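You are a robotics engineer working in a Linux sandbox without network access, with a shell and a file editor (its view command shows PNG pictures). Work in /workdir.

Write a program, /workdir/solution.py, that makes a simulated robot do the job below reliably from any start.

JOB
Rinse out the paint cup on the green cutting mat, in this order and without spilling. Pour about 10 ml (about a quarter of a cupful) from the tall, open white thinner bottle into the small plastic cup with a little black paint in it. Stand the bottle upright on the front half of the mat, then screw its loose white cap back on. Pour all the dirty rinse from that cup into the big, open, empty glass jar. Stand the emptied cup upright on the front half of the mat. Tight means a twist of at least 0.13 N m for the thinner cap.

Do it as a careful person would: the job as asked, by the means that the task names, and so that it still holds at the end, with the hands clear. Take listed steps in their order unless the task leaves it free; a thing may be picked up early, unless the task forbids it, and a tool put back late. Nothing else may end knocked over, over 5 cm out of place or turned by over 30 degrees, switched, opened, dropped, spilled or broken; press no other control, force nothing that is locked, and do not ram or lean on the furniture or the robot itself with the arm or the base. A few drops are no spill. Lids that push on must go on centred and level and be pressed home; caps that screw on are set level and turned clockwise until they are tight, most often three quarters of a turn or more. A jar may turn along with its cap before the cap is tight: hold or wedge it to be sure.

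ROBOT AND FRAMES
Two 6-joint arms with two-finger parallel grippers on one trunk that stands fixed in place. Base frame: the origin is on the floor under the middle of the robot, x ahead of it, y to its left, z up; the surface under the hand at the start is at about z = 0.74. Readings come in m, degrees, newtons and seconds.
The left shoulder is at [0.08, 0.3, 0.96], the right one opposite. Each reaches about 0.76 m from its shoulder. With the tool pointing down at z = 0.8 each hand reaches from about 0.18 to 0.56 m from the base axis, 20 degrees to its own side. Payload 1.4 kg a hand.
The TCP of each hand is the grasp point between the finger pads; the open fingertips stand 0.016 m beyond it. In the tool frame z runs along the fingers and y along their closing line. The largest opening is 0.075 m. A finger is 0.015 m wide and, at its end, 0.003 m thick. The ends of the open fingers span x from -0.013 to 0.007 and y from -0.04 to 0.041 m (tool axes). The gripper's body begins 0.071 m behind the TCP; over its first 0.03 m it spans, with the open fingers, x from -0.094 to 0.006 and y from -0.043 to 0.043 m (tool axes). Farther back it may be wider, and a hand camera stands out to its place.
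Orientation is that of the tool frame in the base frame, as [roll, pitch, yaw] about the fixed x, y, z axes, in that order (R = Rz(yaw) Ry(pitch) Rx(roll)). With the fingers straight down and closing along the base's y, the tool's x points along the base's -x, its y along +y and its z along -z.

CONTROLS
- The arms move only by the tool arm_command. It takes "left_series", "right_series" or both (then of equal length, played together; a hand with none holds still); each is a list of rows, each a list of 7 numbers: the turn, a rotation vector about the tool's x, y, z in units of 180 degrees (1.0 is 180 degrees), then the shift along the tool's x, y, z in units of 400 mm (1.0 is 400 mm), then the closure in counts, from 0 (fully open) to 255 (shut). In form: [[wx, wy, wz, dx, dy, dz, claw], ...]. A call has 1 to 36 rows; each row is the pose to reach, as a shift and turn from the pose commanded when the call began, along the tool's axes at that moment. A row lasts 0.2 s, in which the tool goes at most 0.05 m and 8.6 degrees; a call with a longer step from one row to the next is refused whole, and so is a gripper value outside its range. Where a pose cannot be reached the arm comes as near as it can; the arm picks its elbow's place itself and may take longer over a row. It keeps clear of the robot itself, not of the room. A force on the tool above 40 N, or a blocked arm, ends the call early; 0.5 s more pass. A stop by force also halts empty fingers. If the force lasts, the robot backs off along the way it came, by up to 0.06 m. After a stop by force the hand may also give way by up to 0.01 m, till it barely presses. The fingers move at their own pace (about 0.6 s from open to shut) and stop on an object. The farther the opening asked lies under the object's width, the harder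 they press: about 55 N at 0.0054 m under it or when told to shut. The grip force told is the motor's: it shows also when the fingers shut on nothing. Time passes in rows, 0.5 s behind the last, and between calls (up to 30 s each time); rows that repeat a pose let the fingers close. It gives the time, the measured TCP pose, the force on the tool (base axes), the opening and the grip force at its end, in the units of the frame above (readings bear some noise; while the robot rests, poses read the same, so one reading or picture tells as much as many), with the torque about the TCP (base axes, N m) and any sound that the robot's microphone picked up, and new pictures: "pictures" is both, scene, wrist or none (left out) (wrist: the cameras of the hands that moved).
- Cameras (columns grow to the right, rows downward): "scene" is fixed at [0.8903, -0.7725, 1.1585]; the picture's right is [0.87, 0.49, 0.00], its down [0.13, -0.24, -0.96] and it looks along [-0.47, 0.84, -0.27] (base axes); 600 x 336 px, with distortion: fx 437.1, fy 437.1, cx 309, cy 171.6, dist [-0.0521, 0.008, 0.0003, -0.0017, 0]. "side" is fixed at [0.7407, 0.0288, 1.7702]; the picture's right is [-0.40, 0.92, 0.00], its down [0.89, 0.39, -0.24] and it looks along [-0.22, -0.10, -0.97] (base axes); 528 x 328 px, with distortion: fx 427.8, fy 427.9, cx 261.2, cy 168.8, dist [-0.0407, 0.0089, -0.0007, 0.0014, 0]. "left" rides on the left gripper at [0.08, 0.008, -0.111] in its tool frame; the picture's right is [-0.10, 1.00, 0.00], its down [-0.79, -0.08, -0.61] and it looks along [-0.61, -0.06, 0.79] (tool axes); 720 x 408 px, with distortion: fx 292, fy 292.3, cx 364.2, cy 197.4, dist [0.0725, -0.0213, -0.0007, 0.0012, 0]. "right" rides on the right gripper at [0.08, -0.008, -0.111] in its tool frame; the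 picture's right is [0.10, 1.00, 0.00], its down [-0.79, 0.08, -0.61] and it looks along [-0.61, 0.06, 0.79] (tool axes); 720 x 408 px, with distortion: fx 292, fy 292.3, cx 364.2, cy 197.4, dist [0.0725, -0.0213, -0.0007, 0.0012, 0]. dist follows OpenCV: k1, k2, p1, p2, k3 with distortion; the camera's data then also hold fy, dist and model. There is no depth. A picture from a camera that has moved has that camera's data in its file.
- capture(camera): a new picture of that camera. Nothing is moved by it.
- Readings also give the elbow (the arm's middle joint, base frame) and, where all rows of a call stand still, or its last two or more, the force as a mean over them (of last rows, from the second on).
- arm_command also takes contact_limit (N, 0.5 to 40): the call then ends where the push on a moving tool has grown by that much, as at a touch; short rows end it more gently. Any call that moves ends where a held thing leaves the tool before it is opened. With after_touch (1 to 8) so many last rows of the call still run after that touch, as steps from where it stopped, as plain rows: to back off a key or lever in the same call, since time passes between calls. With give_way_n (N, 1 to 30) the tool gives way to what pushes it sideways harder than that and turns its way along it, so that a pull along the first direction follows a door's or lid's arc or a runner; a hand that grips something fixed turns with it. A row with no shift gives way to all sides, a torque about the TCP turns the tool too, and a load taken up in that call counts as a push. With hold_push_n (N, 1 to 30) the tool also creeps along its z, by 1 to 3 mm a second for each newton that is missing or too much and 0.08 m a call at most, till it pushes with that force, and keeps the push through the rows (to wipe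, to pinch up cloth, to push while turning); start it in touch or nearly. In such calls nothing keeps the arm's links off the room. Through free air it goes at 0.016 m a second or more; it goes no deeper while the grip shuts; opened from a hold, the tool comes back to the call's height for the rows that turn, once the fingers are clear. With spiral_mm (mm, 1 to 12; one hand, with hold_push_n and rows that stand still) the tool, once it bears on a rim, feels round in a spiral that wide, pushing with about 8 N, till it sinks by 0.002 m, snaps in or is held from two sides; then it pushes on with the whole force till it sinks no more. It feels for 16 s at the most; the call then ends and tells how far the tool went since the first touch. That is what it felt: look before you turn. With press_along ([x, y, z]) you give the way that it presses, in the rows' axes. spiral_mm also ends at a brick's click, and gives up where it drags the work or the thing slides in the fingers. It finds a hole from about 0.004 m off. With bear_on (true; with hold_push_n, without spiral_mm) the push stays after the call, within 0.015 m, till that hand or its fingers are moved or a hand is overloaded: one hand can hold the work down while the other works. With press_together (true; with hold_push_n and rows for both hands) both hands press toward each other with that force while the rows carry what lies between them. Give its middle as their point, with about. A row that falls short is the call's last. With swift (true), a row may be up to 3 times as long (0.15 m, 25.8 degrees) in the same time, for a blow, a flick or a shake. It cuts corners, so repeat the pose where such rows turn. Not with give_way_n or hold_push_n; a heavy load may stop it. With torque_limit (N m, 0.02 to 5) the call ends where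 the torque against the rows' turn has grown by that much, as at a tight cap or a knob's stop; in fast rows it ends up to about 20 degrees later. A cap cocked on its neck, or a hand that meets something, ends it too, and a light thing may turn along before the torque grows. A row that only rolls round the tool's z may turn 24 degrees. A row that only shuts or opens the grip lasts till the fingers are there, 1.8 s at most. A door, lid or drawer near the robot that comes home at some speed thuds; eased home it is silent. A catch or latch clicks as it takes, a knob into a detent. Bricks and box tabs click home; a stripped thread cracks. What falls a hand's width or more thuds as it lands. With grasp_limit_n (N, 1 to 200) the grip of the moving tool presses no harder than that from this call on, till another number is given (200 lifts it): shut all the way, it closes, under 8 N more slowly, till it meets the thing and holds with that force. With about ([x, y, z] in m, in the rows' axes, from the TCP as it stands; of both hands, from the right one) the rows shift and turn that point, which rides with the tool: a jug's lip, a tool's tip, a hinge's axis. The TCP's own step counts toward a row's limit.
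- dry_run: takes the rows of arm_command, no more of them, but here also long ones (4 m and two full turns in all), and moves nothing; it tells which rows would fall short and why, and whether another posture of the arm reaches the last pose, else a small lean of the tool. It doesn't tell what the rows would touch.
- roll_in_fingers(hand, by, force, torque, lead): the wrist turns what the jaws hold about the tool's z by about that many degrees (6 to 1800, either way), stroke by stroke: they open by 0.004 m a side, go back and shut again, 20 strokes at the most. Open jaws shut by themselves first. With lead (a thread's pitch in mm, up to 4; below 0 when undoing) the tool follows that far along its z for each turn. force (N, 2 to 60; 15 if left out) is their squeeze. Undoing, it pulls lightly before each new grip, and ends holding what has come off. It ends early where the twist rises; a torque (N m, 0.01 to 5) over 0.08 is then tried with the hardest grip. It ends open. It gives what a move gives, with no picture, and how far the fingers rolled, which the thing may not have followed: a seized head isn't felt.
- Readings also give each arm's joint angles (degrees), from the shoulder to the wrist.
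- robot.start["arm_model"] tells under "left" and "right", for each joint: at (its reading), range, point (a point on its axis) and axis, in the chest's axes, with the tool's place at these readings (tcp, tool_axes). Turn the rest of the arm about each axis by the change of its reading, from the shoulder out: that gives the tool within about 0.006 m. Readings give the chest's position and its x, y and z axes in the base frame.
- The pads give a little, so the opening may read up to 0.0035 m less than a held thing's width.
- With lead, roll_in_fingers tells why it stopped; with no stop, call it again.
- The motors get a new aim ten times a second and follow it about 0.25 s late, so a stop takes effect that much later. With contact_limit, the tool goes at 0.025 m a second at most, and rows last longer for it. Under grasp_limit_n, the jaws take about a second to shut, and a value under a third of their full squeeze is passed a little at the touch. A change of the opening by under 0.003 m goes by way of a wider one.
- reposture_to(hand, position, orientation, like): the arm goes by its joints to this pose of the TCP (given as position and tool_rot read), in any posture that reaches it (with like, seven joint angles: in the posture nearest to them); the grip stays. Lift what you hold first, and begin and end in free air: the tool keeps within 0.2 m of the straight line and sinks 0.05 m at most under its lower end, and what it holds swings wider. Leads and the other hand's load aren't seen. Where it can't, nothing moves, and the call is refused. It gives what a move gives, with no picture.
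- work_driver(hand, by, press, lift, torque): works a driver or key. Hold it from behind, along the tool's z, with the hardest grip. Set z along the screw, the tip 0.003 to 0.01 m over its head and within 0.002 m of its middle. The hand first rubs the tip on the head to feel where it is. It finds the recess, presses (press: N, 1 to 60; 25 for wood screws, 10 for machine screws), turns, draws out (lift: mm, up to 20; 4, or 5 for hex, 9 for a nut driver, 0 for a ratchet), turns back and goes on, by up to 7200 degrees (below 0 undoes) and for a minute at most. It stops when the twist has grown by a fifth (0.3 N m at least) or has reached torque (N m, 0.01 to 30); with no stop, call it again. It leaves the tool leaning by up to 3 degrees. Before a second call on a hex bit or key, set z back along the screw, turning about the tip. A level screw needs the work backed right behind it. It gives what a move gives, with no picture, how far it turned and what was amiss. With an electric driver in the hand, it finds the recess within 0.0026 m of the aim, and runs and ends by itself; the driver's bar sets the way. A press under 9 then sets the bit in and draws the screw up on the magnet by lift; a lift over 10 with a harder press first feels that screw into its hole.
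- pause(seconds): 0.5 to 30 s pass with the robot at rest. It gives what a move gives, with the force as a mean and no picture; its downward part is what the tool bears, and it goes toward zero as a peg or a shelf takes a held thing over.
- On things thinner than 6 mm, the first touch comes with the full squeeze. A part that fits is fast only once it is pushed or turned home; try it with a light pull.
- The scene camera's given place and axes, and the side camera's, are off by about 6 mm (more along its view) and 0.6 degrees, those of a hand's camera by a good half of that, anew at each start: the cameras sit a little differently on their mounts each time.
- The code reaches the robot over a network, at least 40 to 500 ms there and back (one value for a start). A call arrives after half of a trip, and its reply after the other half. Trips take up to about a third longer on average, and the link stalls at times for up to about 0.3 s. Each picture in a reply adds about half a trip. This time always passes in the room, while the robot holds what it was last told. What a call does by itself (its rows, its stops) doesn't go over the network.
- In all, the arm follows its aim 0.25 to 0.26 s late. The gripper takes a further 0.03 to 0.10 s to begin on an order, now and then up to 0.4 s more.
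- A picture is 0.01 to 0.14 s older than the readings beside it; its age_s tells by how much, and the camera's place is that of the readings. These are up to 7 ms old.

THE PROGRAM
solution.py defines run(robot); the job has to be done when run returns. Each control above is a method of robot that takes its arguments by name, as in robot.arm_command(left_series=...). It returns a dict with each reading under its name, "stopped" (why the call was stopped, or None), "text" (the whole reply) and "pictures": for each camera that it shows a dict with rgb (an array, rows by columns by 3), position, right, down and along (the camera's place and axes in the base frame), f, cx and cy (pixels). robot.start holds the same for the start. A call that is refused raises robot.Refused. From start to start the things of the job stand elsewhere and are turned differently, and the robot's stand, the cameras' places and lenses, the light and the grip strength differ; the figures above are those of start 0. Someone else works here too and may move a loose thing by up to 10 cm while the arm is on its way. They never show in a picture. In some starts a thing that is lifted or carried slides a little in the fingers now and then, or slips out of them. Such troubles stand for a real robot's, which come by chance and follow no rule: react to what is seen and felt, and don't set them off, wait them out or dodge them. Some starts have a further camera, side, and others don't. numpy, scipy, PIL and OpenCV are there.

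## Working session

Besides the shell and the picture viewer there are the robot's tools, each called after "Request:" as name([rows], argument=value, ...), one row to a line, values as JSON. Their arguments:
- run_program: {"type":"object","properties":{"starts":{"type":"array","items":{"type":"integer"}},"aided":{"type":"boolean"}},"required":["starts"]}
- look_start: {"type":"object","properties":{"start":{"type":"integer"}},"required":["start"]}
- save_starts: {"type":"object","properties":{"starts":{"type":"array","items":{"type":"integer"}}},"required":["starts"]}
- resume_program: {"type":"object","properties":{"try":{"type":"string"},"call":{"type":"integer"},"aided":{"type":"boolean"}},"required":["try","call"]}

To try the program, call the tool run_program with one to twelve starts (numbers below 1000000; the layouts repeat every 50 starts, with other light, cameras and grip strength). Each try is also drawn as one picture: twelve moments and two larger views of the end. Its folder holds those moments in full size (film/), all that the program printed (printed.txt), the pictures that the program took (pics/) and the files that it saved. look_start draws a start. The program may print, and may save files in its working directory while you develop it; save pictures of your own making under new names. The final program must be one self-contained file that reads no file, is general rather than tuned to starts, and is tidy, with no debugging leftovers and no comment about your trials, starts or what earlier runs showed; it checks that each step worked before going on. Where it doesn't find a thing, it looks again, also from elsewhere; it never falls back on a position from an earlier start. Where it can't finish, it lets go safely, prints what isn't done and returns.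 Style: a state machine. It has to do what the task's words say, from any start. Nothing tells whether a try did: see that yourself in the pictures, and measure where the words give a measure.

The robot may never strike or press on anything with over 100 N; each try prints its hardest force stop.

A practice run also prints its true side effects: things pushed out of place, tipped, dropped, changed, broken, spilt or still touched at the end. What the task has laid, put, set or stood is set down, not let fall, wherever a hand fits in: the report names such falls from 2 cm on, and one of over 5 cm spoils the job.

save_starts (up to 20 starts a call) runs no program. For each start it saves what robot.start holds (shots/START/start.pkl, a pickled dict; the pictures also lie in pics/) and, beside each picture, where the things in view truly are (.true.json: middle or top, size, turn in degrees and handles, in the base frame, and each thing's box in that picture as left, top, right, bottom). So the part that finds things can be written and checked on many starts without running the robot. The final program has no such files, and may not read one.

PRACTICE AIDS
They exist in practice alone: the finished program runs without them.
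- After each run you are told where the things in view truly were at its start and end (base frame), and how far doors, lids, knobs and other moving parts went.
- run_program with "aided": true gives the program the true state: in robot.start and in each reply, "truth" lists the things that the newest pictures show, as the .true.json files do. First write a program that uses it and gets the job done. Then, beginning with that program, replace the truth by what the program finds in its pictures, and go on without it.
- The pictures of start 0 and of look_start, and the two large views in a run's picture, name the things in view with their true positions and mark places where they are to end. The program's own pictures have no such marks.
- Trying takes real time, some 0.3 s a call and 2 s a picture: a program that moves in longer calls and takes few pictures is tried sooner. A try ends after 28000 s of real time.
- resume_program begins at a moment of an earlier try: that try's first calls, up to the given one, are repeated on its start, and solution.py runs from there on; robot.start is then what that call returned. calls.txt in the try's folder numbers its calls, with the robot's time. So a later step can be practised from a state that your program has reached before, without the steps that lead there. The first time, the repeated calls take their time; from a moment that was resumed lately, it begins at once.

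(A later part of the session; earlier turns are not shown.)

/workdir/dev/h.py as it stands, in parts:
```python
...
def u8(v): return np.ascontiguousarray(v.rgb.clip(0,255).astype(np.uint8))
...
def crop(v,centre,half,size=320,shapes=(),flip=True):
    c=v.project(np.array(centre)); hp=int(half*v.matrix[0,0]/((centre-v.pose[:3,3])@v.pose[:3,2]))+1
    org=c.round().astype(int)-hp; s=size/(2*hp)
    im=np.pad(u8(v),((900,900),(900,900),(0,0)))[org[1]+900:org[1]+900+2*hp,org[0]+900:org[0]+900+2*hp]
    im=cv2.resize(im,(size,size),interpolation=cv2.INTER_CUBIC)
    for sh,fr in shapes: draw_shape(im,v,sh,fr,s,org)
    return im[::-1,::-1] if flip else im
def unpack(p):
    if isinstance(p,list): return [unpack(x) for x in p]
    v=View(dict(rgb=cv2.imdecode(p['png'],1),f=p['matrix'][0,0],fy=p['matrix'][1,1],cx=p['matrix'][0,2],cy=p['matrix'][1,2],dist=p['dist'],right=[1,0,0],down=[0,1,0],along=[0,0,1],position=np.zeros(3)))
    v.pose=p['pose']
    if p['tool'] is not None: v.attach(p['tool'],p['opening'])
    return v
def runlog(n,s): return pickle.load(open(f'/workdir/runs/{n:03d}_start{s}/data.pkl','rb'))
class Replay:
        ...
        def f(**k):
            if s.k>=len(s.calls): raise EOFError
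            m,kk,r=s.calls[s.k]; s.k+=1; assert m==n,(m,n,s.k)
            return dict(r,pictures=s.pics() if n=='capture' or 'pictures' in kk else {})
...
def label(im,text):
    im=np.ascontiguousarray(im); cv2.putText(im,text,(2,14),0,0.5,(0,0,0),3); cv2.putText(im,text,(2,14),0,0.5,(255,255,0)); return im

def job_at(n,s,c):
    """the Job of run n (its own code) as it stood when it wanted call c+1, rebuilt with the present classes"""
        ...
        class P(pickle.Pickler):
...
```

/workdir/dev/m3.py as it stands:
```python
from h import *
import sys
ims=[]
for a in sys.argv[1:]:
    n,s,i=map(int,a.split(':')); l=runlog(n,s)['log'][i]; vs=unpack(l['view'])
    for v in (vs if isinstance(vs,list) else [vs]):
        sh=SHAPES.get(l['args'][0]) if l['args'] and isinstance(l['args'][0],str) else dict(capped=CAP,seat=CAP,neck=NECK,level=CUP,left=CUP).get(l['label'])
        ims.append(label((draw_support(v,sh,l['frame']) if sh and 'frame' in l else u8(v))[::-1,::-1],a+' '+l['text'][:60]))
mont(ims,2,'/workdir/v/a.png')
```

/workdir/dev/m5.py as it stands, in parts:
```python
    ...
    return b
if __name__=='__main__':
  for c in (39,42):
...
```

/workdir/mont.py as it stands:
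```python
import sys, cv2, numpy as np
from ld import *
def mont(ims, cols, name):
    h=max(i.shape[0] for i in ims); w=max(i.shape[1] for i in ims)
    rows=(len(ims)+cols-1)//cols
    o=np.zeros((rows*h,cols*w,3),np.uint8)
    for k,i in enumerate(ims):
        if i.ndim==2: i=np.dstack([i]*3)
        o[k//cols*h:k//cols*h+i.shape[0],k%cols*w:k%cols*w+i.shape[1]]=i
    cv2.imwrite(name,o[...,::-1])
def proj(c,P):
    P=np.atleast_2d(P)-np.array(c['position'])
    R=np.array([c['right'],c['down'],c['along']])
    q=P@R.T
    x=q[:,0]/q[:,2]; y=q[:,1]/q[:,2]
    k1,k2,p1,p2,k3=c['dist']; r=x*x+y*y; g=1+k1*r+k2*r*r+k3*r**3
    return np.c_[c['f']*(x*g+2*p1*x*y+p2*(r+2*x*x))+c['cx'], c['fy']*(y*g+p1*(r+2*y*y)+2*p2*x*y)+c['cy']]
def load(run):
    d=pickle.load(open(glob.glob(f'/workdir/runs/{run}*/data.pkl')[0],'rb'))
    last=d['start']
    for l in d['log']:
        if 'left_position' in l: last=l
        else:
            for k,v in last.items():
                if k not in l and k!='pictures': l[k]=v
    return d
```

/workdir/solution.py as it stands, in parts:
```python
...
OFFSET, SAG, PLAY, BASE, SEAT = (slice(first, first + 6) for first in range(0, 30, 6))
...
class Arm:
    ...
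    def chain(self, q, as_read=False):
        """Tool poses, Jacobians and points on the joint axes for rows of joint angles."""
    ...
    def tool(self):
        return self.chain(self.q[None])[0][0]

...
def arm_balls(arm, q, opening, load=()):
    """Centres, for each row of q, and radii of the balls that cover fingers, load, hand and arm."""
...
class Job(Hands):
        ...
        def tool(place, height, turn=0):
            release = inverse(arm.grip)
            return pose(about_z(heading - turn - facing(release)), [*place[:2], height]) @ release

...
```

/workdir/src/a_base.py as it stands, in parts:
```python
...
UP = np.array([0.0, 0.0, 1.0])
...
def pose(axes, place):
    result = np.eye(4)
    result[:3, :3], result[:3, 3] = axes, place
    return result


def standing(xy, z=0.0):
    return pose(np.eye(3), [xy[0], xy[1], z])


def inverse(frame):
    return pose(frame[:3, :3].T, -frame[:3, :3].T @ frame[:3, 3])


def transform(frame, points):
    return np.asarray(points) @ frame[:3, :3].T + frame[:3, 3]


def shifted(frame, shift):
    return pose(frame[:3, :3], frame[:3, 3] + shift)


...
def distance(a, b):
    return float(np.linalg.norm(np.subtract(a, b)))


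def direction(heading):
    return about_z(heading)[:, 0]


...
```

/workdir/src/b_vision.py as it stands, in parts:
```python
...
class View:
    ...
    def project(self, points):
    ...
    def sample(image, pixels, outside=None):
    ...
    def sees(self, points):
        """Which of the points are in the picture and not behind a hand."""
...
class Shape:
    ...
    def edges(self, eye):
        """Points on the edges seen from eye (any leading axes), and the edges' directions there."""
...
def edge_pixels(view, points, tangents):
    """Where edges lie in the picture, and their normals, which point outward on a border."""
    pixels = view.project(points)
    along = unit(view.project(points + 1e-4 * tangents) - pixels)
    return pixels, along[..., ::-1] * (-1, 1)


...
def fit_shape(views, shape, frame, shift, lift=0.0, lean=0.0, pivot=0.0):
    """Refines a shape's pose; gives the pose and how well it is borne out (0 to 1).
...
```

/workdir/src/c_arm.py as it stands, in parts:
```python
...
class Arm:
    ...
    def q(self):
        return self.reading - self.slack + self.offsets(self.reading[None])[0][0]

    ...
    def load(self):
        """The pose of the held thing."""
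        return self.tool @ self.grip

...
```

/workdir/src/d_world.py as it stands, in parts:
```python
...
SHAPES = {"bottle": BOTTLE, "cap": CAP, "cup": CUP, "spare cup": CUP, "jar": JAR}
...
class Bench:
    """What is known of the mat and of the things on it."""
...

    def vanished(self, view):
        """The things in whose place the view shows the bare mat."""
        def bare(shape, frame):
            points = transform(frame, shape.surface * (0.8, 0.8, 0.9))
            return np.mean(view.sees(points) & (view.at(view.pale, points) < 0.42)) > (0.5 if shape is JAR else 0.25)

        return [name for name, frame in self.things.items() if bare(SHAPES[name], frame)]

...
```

View /workdir/v/a.png

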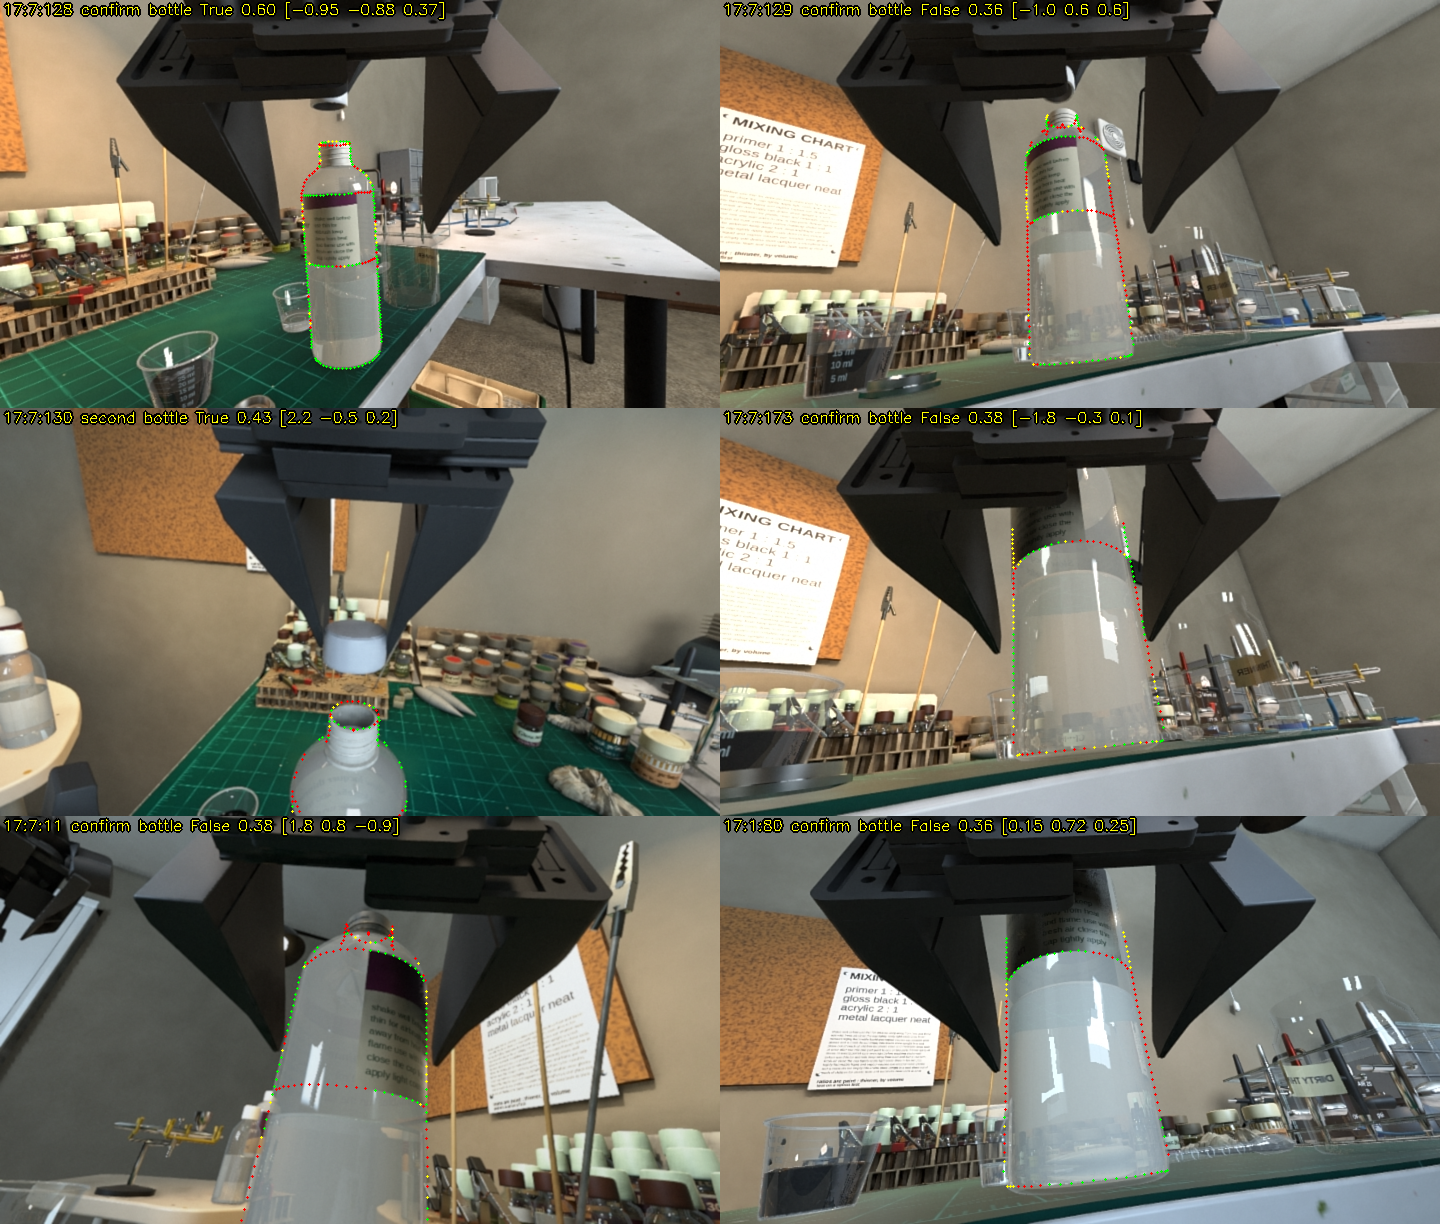

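```bash
cd /workdir/dev && cat > n3.py <<'E'
from h import *
from multiprocessing import Pool
def agree(view, shape, frame, noise=2.0):
    p,t=shape.edges(transform(inverse(frame),view.pose[:3,3])); p,t=transform(frame,p),t@frame[:3,:3].T
    seen=view.sees(p)
    if seen.sum()<10: return 0
    px,n=edge_pixels(view,p[seen],t[seen]); a=n[:,::-1]*(1,-1)
    across,along=(sum(((view.sample(view.smooth,px+k*n+d)-view.sample(view.smooth,px+k*n-d))**2).sum(1) for k in (-1,0,1)) for d in (n,a))
    return float(np.mean((across-along)/(across+along+9*noise**2)))
def work(a):
    n,s=a; out=[]; rng=np.random.default_rng(n*100+s); cnt={}
    for i,l in enumerate(runlog(n,s)['log']):
        if l['label'] in('confirm','second') and 'view' in l:
            nm=l['args'][0]; key=(nm,l['label'],bool(l['args'][1])); cnt[key]=cnt.get(key,0)+1
            if cnt[key]>6: continue
            v=unpack(l['view']); sh=SHAPES[nm]; lift=0.0004 if l['args'][1] else 0.002
            f0=standing(l['frame'][:2,3]); b=Bench(np.zeros(2),np.ones(2))
            for k in range(5):
                d=0 if k==0 else rng.uniform(0.02,0.08); h=rng.uniform(0,360)
                g=shifted(f0,d*direction(h)); f,sup=fit_shape([v],sh,g,0.003,lift); b.things={nm:g}
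                out.append((key,n,s,i,d,sup,agree(v,sh,f,1),agree(v,sh,f,2),agree(v,sh,f,4),bool(b.vanished(v)),distance(f[:2,3],f0[:2,3])))
    return out
if __name__=='__main__':
    R=sum(Pool(2).map(work,[(14,1),(14,2),(14,8),(15,1),(15,7),(15,10),(15,29),(17,1),(17,7)]),[])
    pickle.dump(R,open('/tmp/n3.pkl','wb'))
    for key in sorted({r[0] for r in R}):
        T=np.array([r[5:9] for r in R if r[0]==key and r[4]==0]); F=np.array([r[5:9] for r in R if r[0]==key and r[4]>0 and r[10]>0.008]); V=np.array([r[9] for r in R if r[0]==key and r[4]>0 and r[10]>0.008])
        print(key,len(T),'true min',T.min(0).round(2),'med',np.median(T,0).round(2),'| false p90',np.percentile(F,90,0).round(2),'max',F.max(0).round(2),'vanished',V.mean().round(2))
E
time python3 n3.py
```

```text
('bottle', 'confirm', False) 44 true min [0.35 0.5  0.48 0.45] med [0.49 0.67 0.66 0.63] | false p90 [0.32 0.41 0.38 0.36] max [0.53 0.66 0.64 0.6 ] vanished 0.0
('bottle', 'confirm', True) 26 true min [0.57 0.6  0.59 0.57] med [0.66 0.68 0.68 0.67] | false p90 [0.34 0.32 0.32 0.31] max [0.44 0.5  0.5  0.49] vanished 0.17
('bottle', 'second', True) 26 true min [0.22 0.32 0.32 0.32] med [0.46 0.61 0.61 0.59] | false p90 [0.33 0.27 0.25 0.21] max [0.52 0.49 0.48 0.47] vanished 0.26
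('cap', 'confirm', True) 25 true min [0.65 0.81 0.79 0.76] med [0.76 0.95 0.95 0.94] | false p90 [0.33 0.27 0.25 0.21] max [0.41 0.47 0.43 0.34] vanished 0.78
('cup', 'confirm', True) 45 true min [0.66 0.79 0.79 0.76] med [0.91 0.92 0.91 0.9 ] | false p90 [0.33 0.23 0.21 0.18] max [0.43 0.45 0.42 0.36] vanished 0.84
('jar', 'confirm', True) 9 true min [0.35 0.37 0.36 0.33] med [0.41 0.44 0.44 0.43] | false p90 [0.29 0.26 0.25 0.23] max [0.31 0.43 0.42 0.38] vanished 0.08
('jar', 'second', True) 3 true min [0.48 0.37 0.36 0.35] med [0.54 0.52 0.52 0.5 ] | false p90 [0.34 0.27 0.26 0.24] max [0.37 0.34 0.33 0.31] vanished 0.0
real	0m9.386s
user	0m16.824s
sys	0m0.468s
```

```bash
cd /workdir/dev && python3 - <<'E'
import pickle, numpy as np
R=pickle.load(open('/tmp/n3.pkl','rb'))
for nm in ('bottle','jar'):
    T=sorted([r for r in R if r[0][0]==nm and r[4]==0],key=lambda r:r[6]+r[5])[:9]
    F=sorted([r for r in R if r[0][0]==nm and r[4]>0 and r[10]>0.008],key=lambda r:-r[6]-r[5])[:10]
    for r in T+F: print(r[0],r[1:4],np.round([r[4]*1000,r[10]*1000]),np.round(r[5:7],2),r[9])
    F=np.array([r[5:7] for r in R if r[0][0]==nm and r[4]>0 and r[10]>0.008]); print(len(F),[(t,(F[:,1]>t).mean().round(3),(F.mean(1)>t).mean().round(3)) for t in (0.3,0.35,0.4,0.45,0.5)])
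E
rm -f ../v/a.png; python3 m3.py 17:1:145 17:1:146 17:7:238 17:7:239
```

```text
('bottle', 'second', True) (15, 10, 176) [0. 1.] [0.34 0.32] False
('bottle', 'second', True) (15, 10, 140) [0. 1.] [0.34 0.33] False
('bottle', 'second', True) (15, 1, 164) [0. 0.] [0.25 0.5 ] False
('bottle', 'second', True) (15, 1, 188) [0. 3.] [0.25 0.52] False
('bottle', 'second', True) (15, 1, 156) [0. 0.] [0.25 0.53] False
('bottle', 'second', True) (15, 7, 10) [0. 0.] [0.47 0.36] False
('bottle', 'second', True) (15, 1, 172) [0. 3.] [0.22 0.61] False
('bottle', 'second', True) (15, 29, 9) [0. 0.] [0.47 0.37] False
('bottle', 'second', True) (15, 1, 180) [0. 0.] [0.27 0.6 ] False
('bottle', 'confirm', False) (14, 8, 71) [69. 76.] [0.53 0.66] False
('bottle', 'second', True) (17, 7, 117) [24. 19.] [0.52 0.49] False
('bottle', 'confirm', False) (14, 2, 4) [42. 42.] [0.44 0.51] False
('bottle', 'confirm', False) (14, 2, 142) [29. 27.] [0.33 0.58] False
('bottle', 'confirm', False) (15, 1, 90) [33. 35.] [0.4  0.48] False
('bottle', 'confirm', False) (17, 1, 80) [37. 41.] [0.31 0.55] False
('bottle', 'confirm', False) (15, 29, 72) [61. 61.] [0.31 0.55] False
('bottle', 'confirm', True) (14, 8, 67) [23. 11.] [0.34 0.5 ] False
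('bottle', 'confirm', False) (17, 7, 129) [51. 47.] [0.32 0.52] False
('bottle', 'confirm', False) (14, 2, 139) [46. 41.] [0.38 0.43] False
383 [(0.3, np.float64(0.159), np.float64(0.144)), (0.35, np.float64(0.102), np.float64(0.078)), (0.4, np.float64(0.065), np.float64(0.026)), (0.45, np.float64(0.034), np.float64(0.01)), (0.5, np.float64(0.018), np.float64(0.005))]
('jar', 'confirm', True) (17, 1, 145) [0. 0.] [0.35 0.37] False
('jar', 'confirm', True) (17, 7, 238) [0. 0.] [0.35 0.4 ] False
('jar', 'confirm', True) (14, 8, 110) [0. 0.] [0.41 0.4 ] False
('jar', 'confirm', True) (15, 29, 156) [0. 0.] [0.39 0.43] False
('jar', 'second', True) (17, 7, 239) [0. 1.] [0.48 0.37] False
('jar', 'confirm', True) (14, 8, 124) [0. 0.] [0.42 0.44] False
('jar', 'confirm', True) (14, 8, 131) [0. 0.] [0.41 0.47] False
('jar', 'confirm', True) (14, 8, 117) [0. 0.] [0.39 0.5 ] False
('jar', 'confirm', True) (14, 8, 138) [0. 0.] [0.43 0.49] False
('jar', 'confirm', True) (17, 1, 145) [75. 81.] [0.31 0.43] False
('jar', 'second', True) (15, 29, 157) [60. 57.] [0.34 0.34] False
('jar', 'second', True) (15, 29, 157) [41. 34.] [0.37 0.23] False
('jar', 'confirm', True) (14, 2, 183) [20. 20.] [0.29 0.29] False
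('jar', 'confirm', True) (14, 8, 110) [32. 36.] [0.3  0.27] False
('jar', 'second', True) (17, 7, 239) [35. 35.] [0.29 0.27] False
('jar', 'confirm', True) (14, 8, 138) [26. 26.] [0.31 0.24] False
('jar', 'confirm', True) (14, 2, 183) [51. 47.] [0.25 0.29] False
('jar', 'confirm', True) (14, 8, 131) [74. 73.] [0.27 0.24] False
('jar', 'confirm', True) (14, 8, 131) [64. 65.] [0.29 0.21] True
48 [(0.3, np.float64(0.042), np.float64(0.042)), (0.35, np.float64(0.021), np.float64(0.021)), (0.4, np.float64(0.021), np.float64(0.0)), (0.45, np.float64(0.0), np.float64(0.0)), (0.5, np.float64(0.0), np.float64(0.0))]
```

View /workdir/v/a.png

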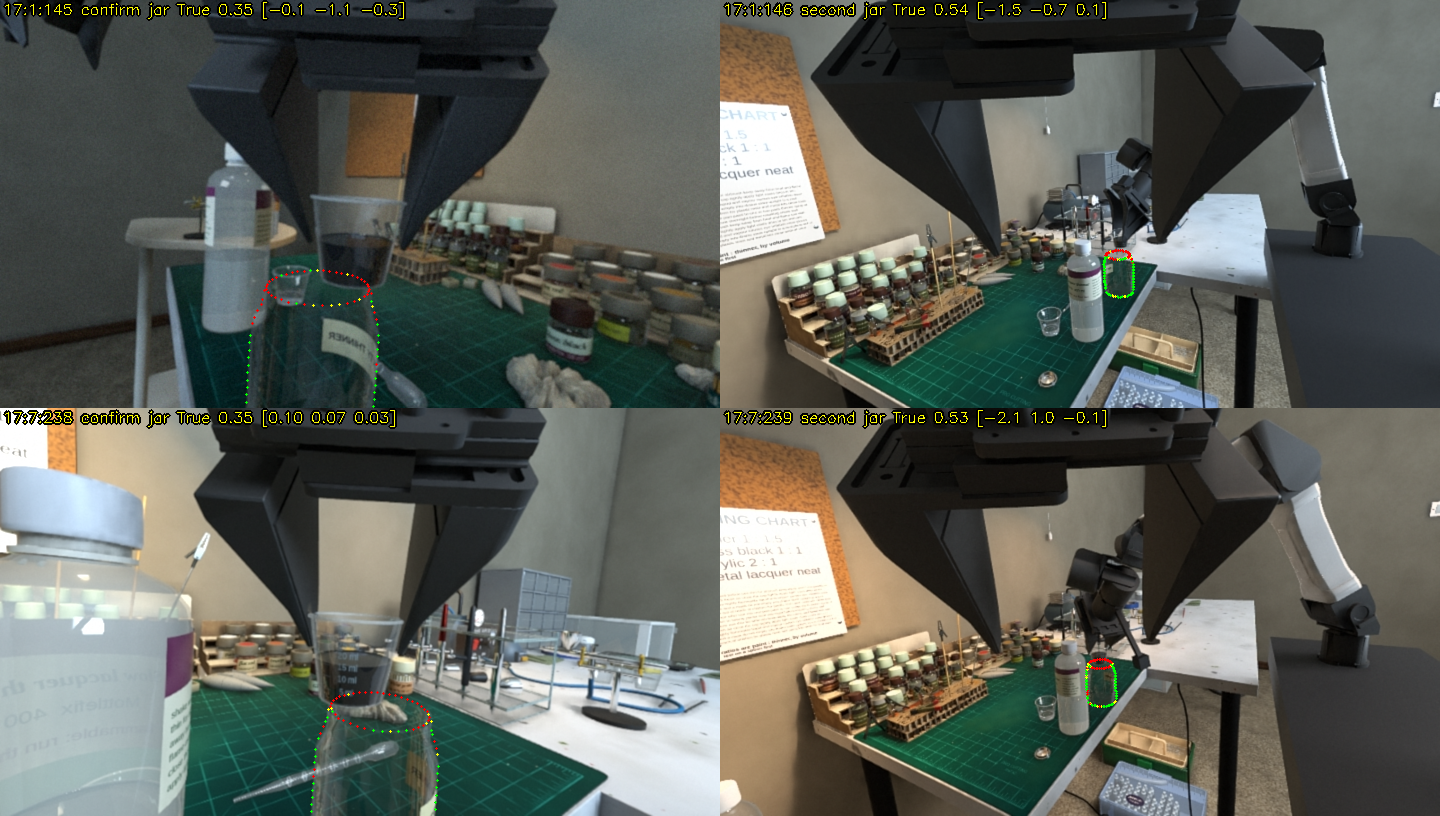

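```bash
cd /workdir/dev && cat > n4.py <<'E'
from h import *
ims=[]
for n,s,i in [(17,1,145),(17,7,238),(15,29,156),(14,8,110)]:
    l=runlog(n,s)['log'][i]; v=unpack(l['view']); f=l['frame']
    v.rgb=255*(v.rgb/255)**0.6
    ims.append(label(crop(v,f[:3,3]+0.075*UP,0.05,360),f'{n}:{s}'))
for n,s,k in [(17,1,2),(17,7,3),(15,29,1),(14,8,2)]:
    l=runlog(n,s)['log'][1]; v=unpack(l['view'])[k]; f=l['things']['jar']; v.rgb=255*(v.rgb/255)**0.6
    ims.append(label(crop(v,f[:3,3]+0.05*UP,0.075,360),f'{n}:{s}'))
mont(ims,4,'/workdir/v/a.png')
E
rm -f ../v/a.png; python3 n4.py
```

```text
(no output)
```

View /workdir/v/a.png

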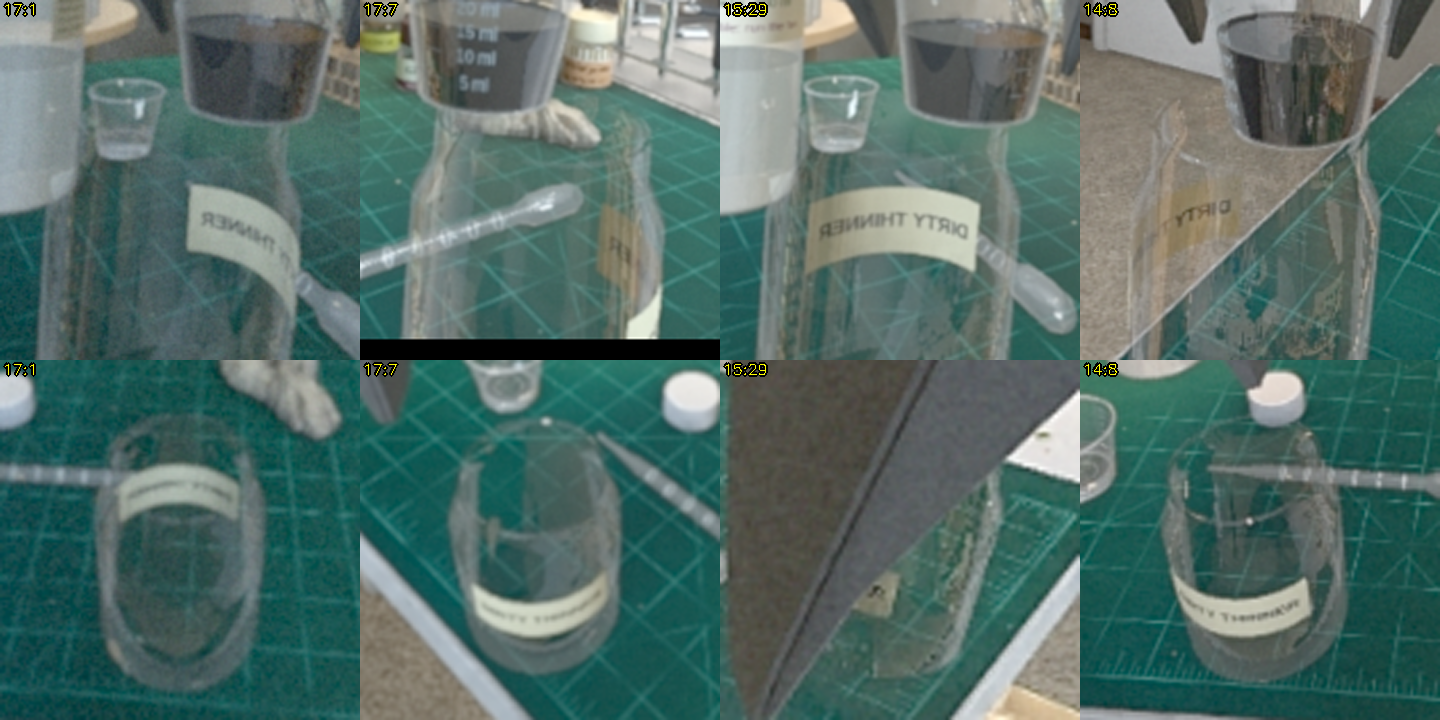

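```bash
cd /workdir && for d in runs/007_* runs/01[4567]_*; do echo $d $(stat -c %y $d/solution.py | cut -c12-19) $(stat -c %y $d/printed.txt | cut -c12-19) $(tail -1 $d/calls.txt | cut -c1-60) $(ls $d/pics/*.png | wc -l); done; cd dev; cat > n5.py <<'E'
from h import *
j=job_at(17,7,43); b=j.body
for mode in ('true','read'):
    B=[arm_balls(a,(a.q if mode=='true' else a.reading)[None],a.opening) for a in b.arms]
    D=np.linalg.norm(B[0][0][0][:,None]-B[1][0][0][None],axis=-1)-B[0][1][:,None]-B[1][1][None]
    i,k=np.unravel_index(D.argmin(),D.shape); n=len(B[0][1])
    print(mode,D.min(),i-n,k-n,transform(inverse(b.left.tool),B[0][0][0][i]).round(3),transform(inverse(b.right.tool),B[1][0][0][k]).round(3))
    if mode=='true':
        for a in b.arms: a.terms[BASE]=0
print(np.degrees(b.left.terms[OFFSET]).round(1),np.degrees(b.right.terms[OFFSET]).round(1))
for a in b.arms: print(a.chain(a.reading[None],True)[2][0].round(3), a.tool[:3,3].round(3))
E
python3 n5.py
```

```text
runs/007_start0 00:53:59 00:54:12 2 6.2 s arm_command 8
runs/007_start1 00:53:14 00:53:30 2 7.0 s arm_command 8
runs/007_start14 00:54:05 00:54:20 2 7.0 s arm_command 8
runs/007_start2 00:52:37 00:52:49 2 6.0 s arm_command 8
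runs/007_start20 00:52:31 00:52:44 2 6.9 s arm_command 7
runs/007_start27 00:53:18 00:53:33 2 6.0 s arm_command 8
runs/007_start3 00:53:12 00:53:26 2 5.7 s arm_command 8
runs/007_start31 00:53:59 00:54:13 2 6.6 s arm_command 8
runs/007_start36 00:54:00 00:54:14 2 6.8 s arm_command 8
runs/007_start43 00:52:33 00:52:47 2 6.2 s arm_command 8
runs/007_start7 00:52:33 00:52:47 2 6.3 s arm_command 8
runs/007_start8 00:53:13 00:53:28 2 6.0 s arm_command 8
runs/014_start1 02:44:56 03:29:54 361 672.5 s arm_command 178
runs/014_start2 02:44:55 03:20:18 336 575.6 s capture 145
runs/014_start7 02:44:57 02:53:48 97 193.6 s arm_command 47
runs/014_start8 02:44:56 03:10:28 243 482.9 s capture 101
runs/015_start1 03:35:00 04:16:58 405 1086.7 s arm_command 175
runs/015_start10 03:35:00 04:15:07 336 701.5 s capture 145
runs/015_start29 03:34:59 04:02:38 244 608.0 s capture 88
runs/015_start7 03:35:01 03:40:44 46 118.0 s capture 32
runs/016_start1 04:31:51 04:44:22 172 534.1 s arm_command 86
runs/016_start10 04:31:51 04:43:33 172 460.0 s arm_command 86
runs/016_start38 04:31:51 04:44:08 172 511.0 s arm_command 86
runs/016_start7 04:31:51 04:43:35 166 478.4 s arm_command 83
runs/017_start1 04:47:08 05:19:28 210 528.2 s capture 82
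runs/017_start7 04:47:09 05:30:41 344 812.3 s capture 146
true 0.02074174272477821 -75 -21 [-0.037 -0.043 -0.024] [-0.1   0.   -0.17]
read 0.02354912697590289 -67 -21 [-0.054 -0.042 -0.039] [-0.097 -0.006 -0.175]
[-0.2  1.2 -0.2  2.  -0.5  0.6] [ 0.4  0.5 -0.8  4.4  1.9  0.8]
[[0.06  0.3   0.177]
 [0.079 0.295 0.218]
 [0.23  0.253 0.431]
 [0.47  0.186 0.392]
 [0.535 0.168 0.342]
 [0.51  0.159 0.297]] [0.521 0.128 0.153]
[[ 0.06  -0.3    0.177]
 [ 0.076 -0.288  0.218]
 [ 0.256 -0.16   0.362]
 [ 0.435 -0.031  0.239]
 [ 0.501  0.016  0.218]
 [ 0.503  0.012  0.166]] [0.602 0.008 0.066]
```

```bash
cd /workdir/dev; cat > n5.py <<'E'
from h import *
j=job_at(17,7,43); b=j.body
a=b.right
t,_,p=a.chain(a.home[None],True); print(transform(inverse(t[0]),p[0]).round(3)); print((a.axes@t[0][:3,:3]).round(2))
B=arm_balls(b.left,b.left.q[None],b.left.opening); P=a.chain(a.q[None])[2][0]
for nm,c in (('j4',P[3]),('mid',(P[3]+P[4])/2),('j5',P[4]),('j6',P[5])): print(nm,(np.linalg.norm(B[0][0]-c,axis=1)-B[1]).min().round(3))
L=runlog(17,7)['log']; ims=[]
for i,c in ((32,41),):
    v=unpack(L[i]['view']); jj=job_at(17,7,c); r=jj.body.right; im=u8(v); C,R=arm_balls(r,r.q[None],r.opening); P=r.chain(r.q[None])[2][0]
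    for cc,rr,col in [(c_,r_,(255,0,0)) for c_,r_ in zip(C[0],R) if r_>0.013]+[(p_,0.036,(0,255,0)) for p_ in P[3:]]:
        d=(cc-v.pose[:3,3])@v.pose[:3,2]
        if d>0.03: cv2.circle(im,tuple(v.project(cc).round().astype(int).tolist()),int(v.matrix[0,0]*rr/d),col,1)
    ims.append(im[::-1,::-1])
for n,s,i in ((17,7,12),(17,7,117),(17,7,239)):
    l=runlog(n,s)['log'][i]; v=unpack(l['view']); jj=job_at(n,s,l['call']); r=jj.body.right; im=u8(v); C,R=arm_balls(r,r.q[None],r.opening); P=r.chain(r.q[None])[2][0]
    for cc,rr,col in [(c_,r_,(255,0,0)) for c_,r_ in zip(C[0],R) if r_>0.017]+[(p_,0.036,(0,255,0)) for p_ in P[3:]]:
        d=(cc-v.pose[:3,3])@v.pose[:3,2]
        if d>0.03: cv2.circle(im,tuple(v.project(cc).round().astype(int).tolist()),int(v.matrix[0,0]*rr/d),col,1)
    ims.append(im[::-1,::-1])
mont(ims,2,'/workdir/v/a.png')
E
rm -f ../v/a.png; python3 n5.py
```

```text
[[ 0.339  0.002 -0.038]
 [ 0.319  0.002 -0.078]
 [ 0.198  0.    -0.313]
 [-0.044 -0.001 -0.24 ]
 [-0.083 -0.    -0.166]
 [-0.044 -0.    -0.131]]
[[-0.01 -0.01 -1.  ]
 [-0.    1.   -0.01]
 [-0.    1.   -0.01]
 [-0.    1.   -0.01]
 [ 1.    0.   -0.  ]
 [ 0.   -0.    1.  ]]
j4 0.108
mid 0.081
j5 0.065
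j6 0.086
```

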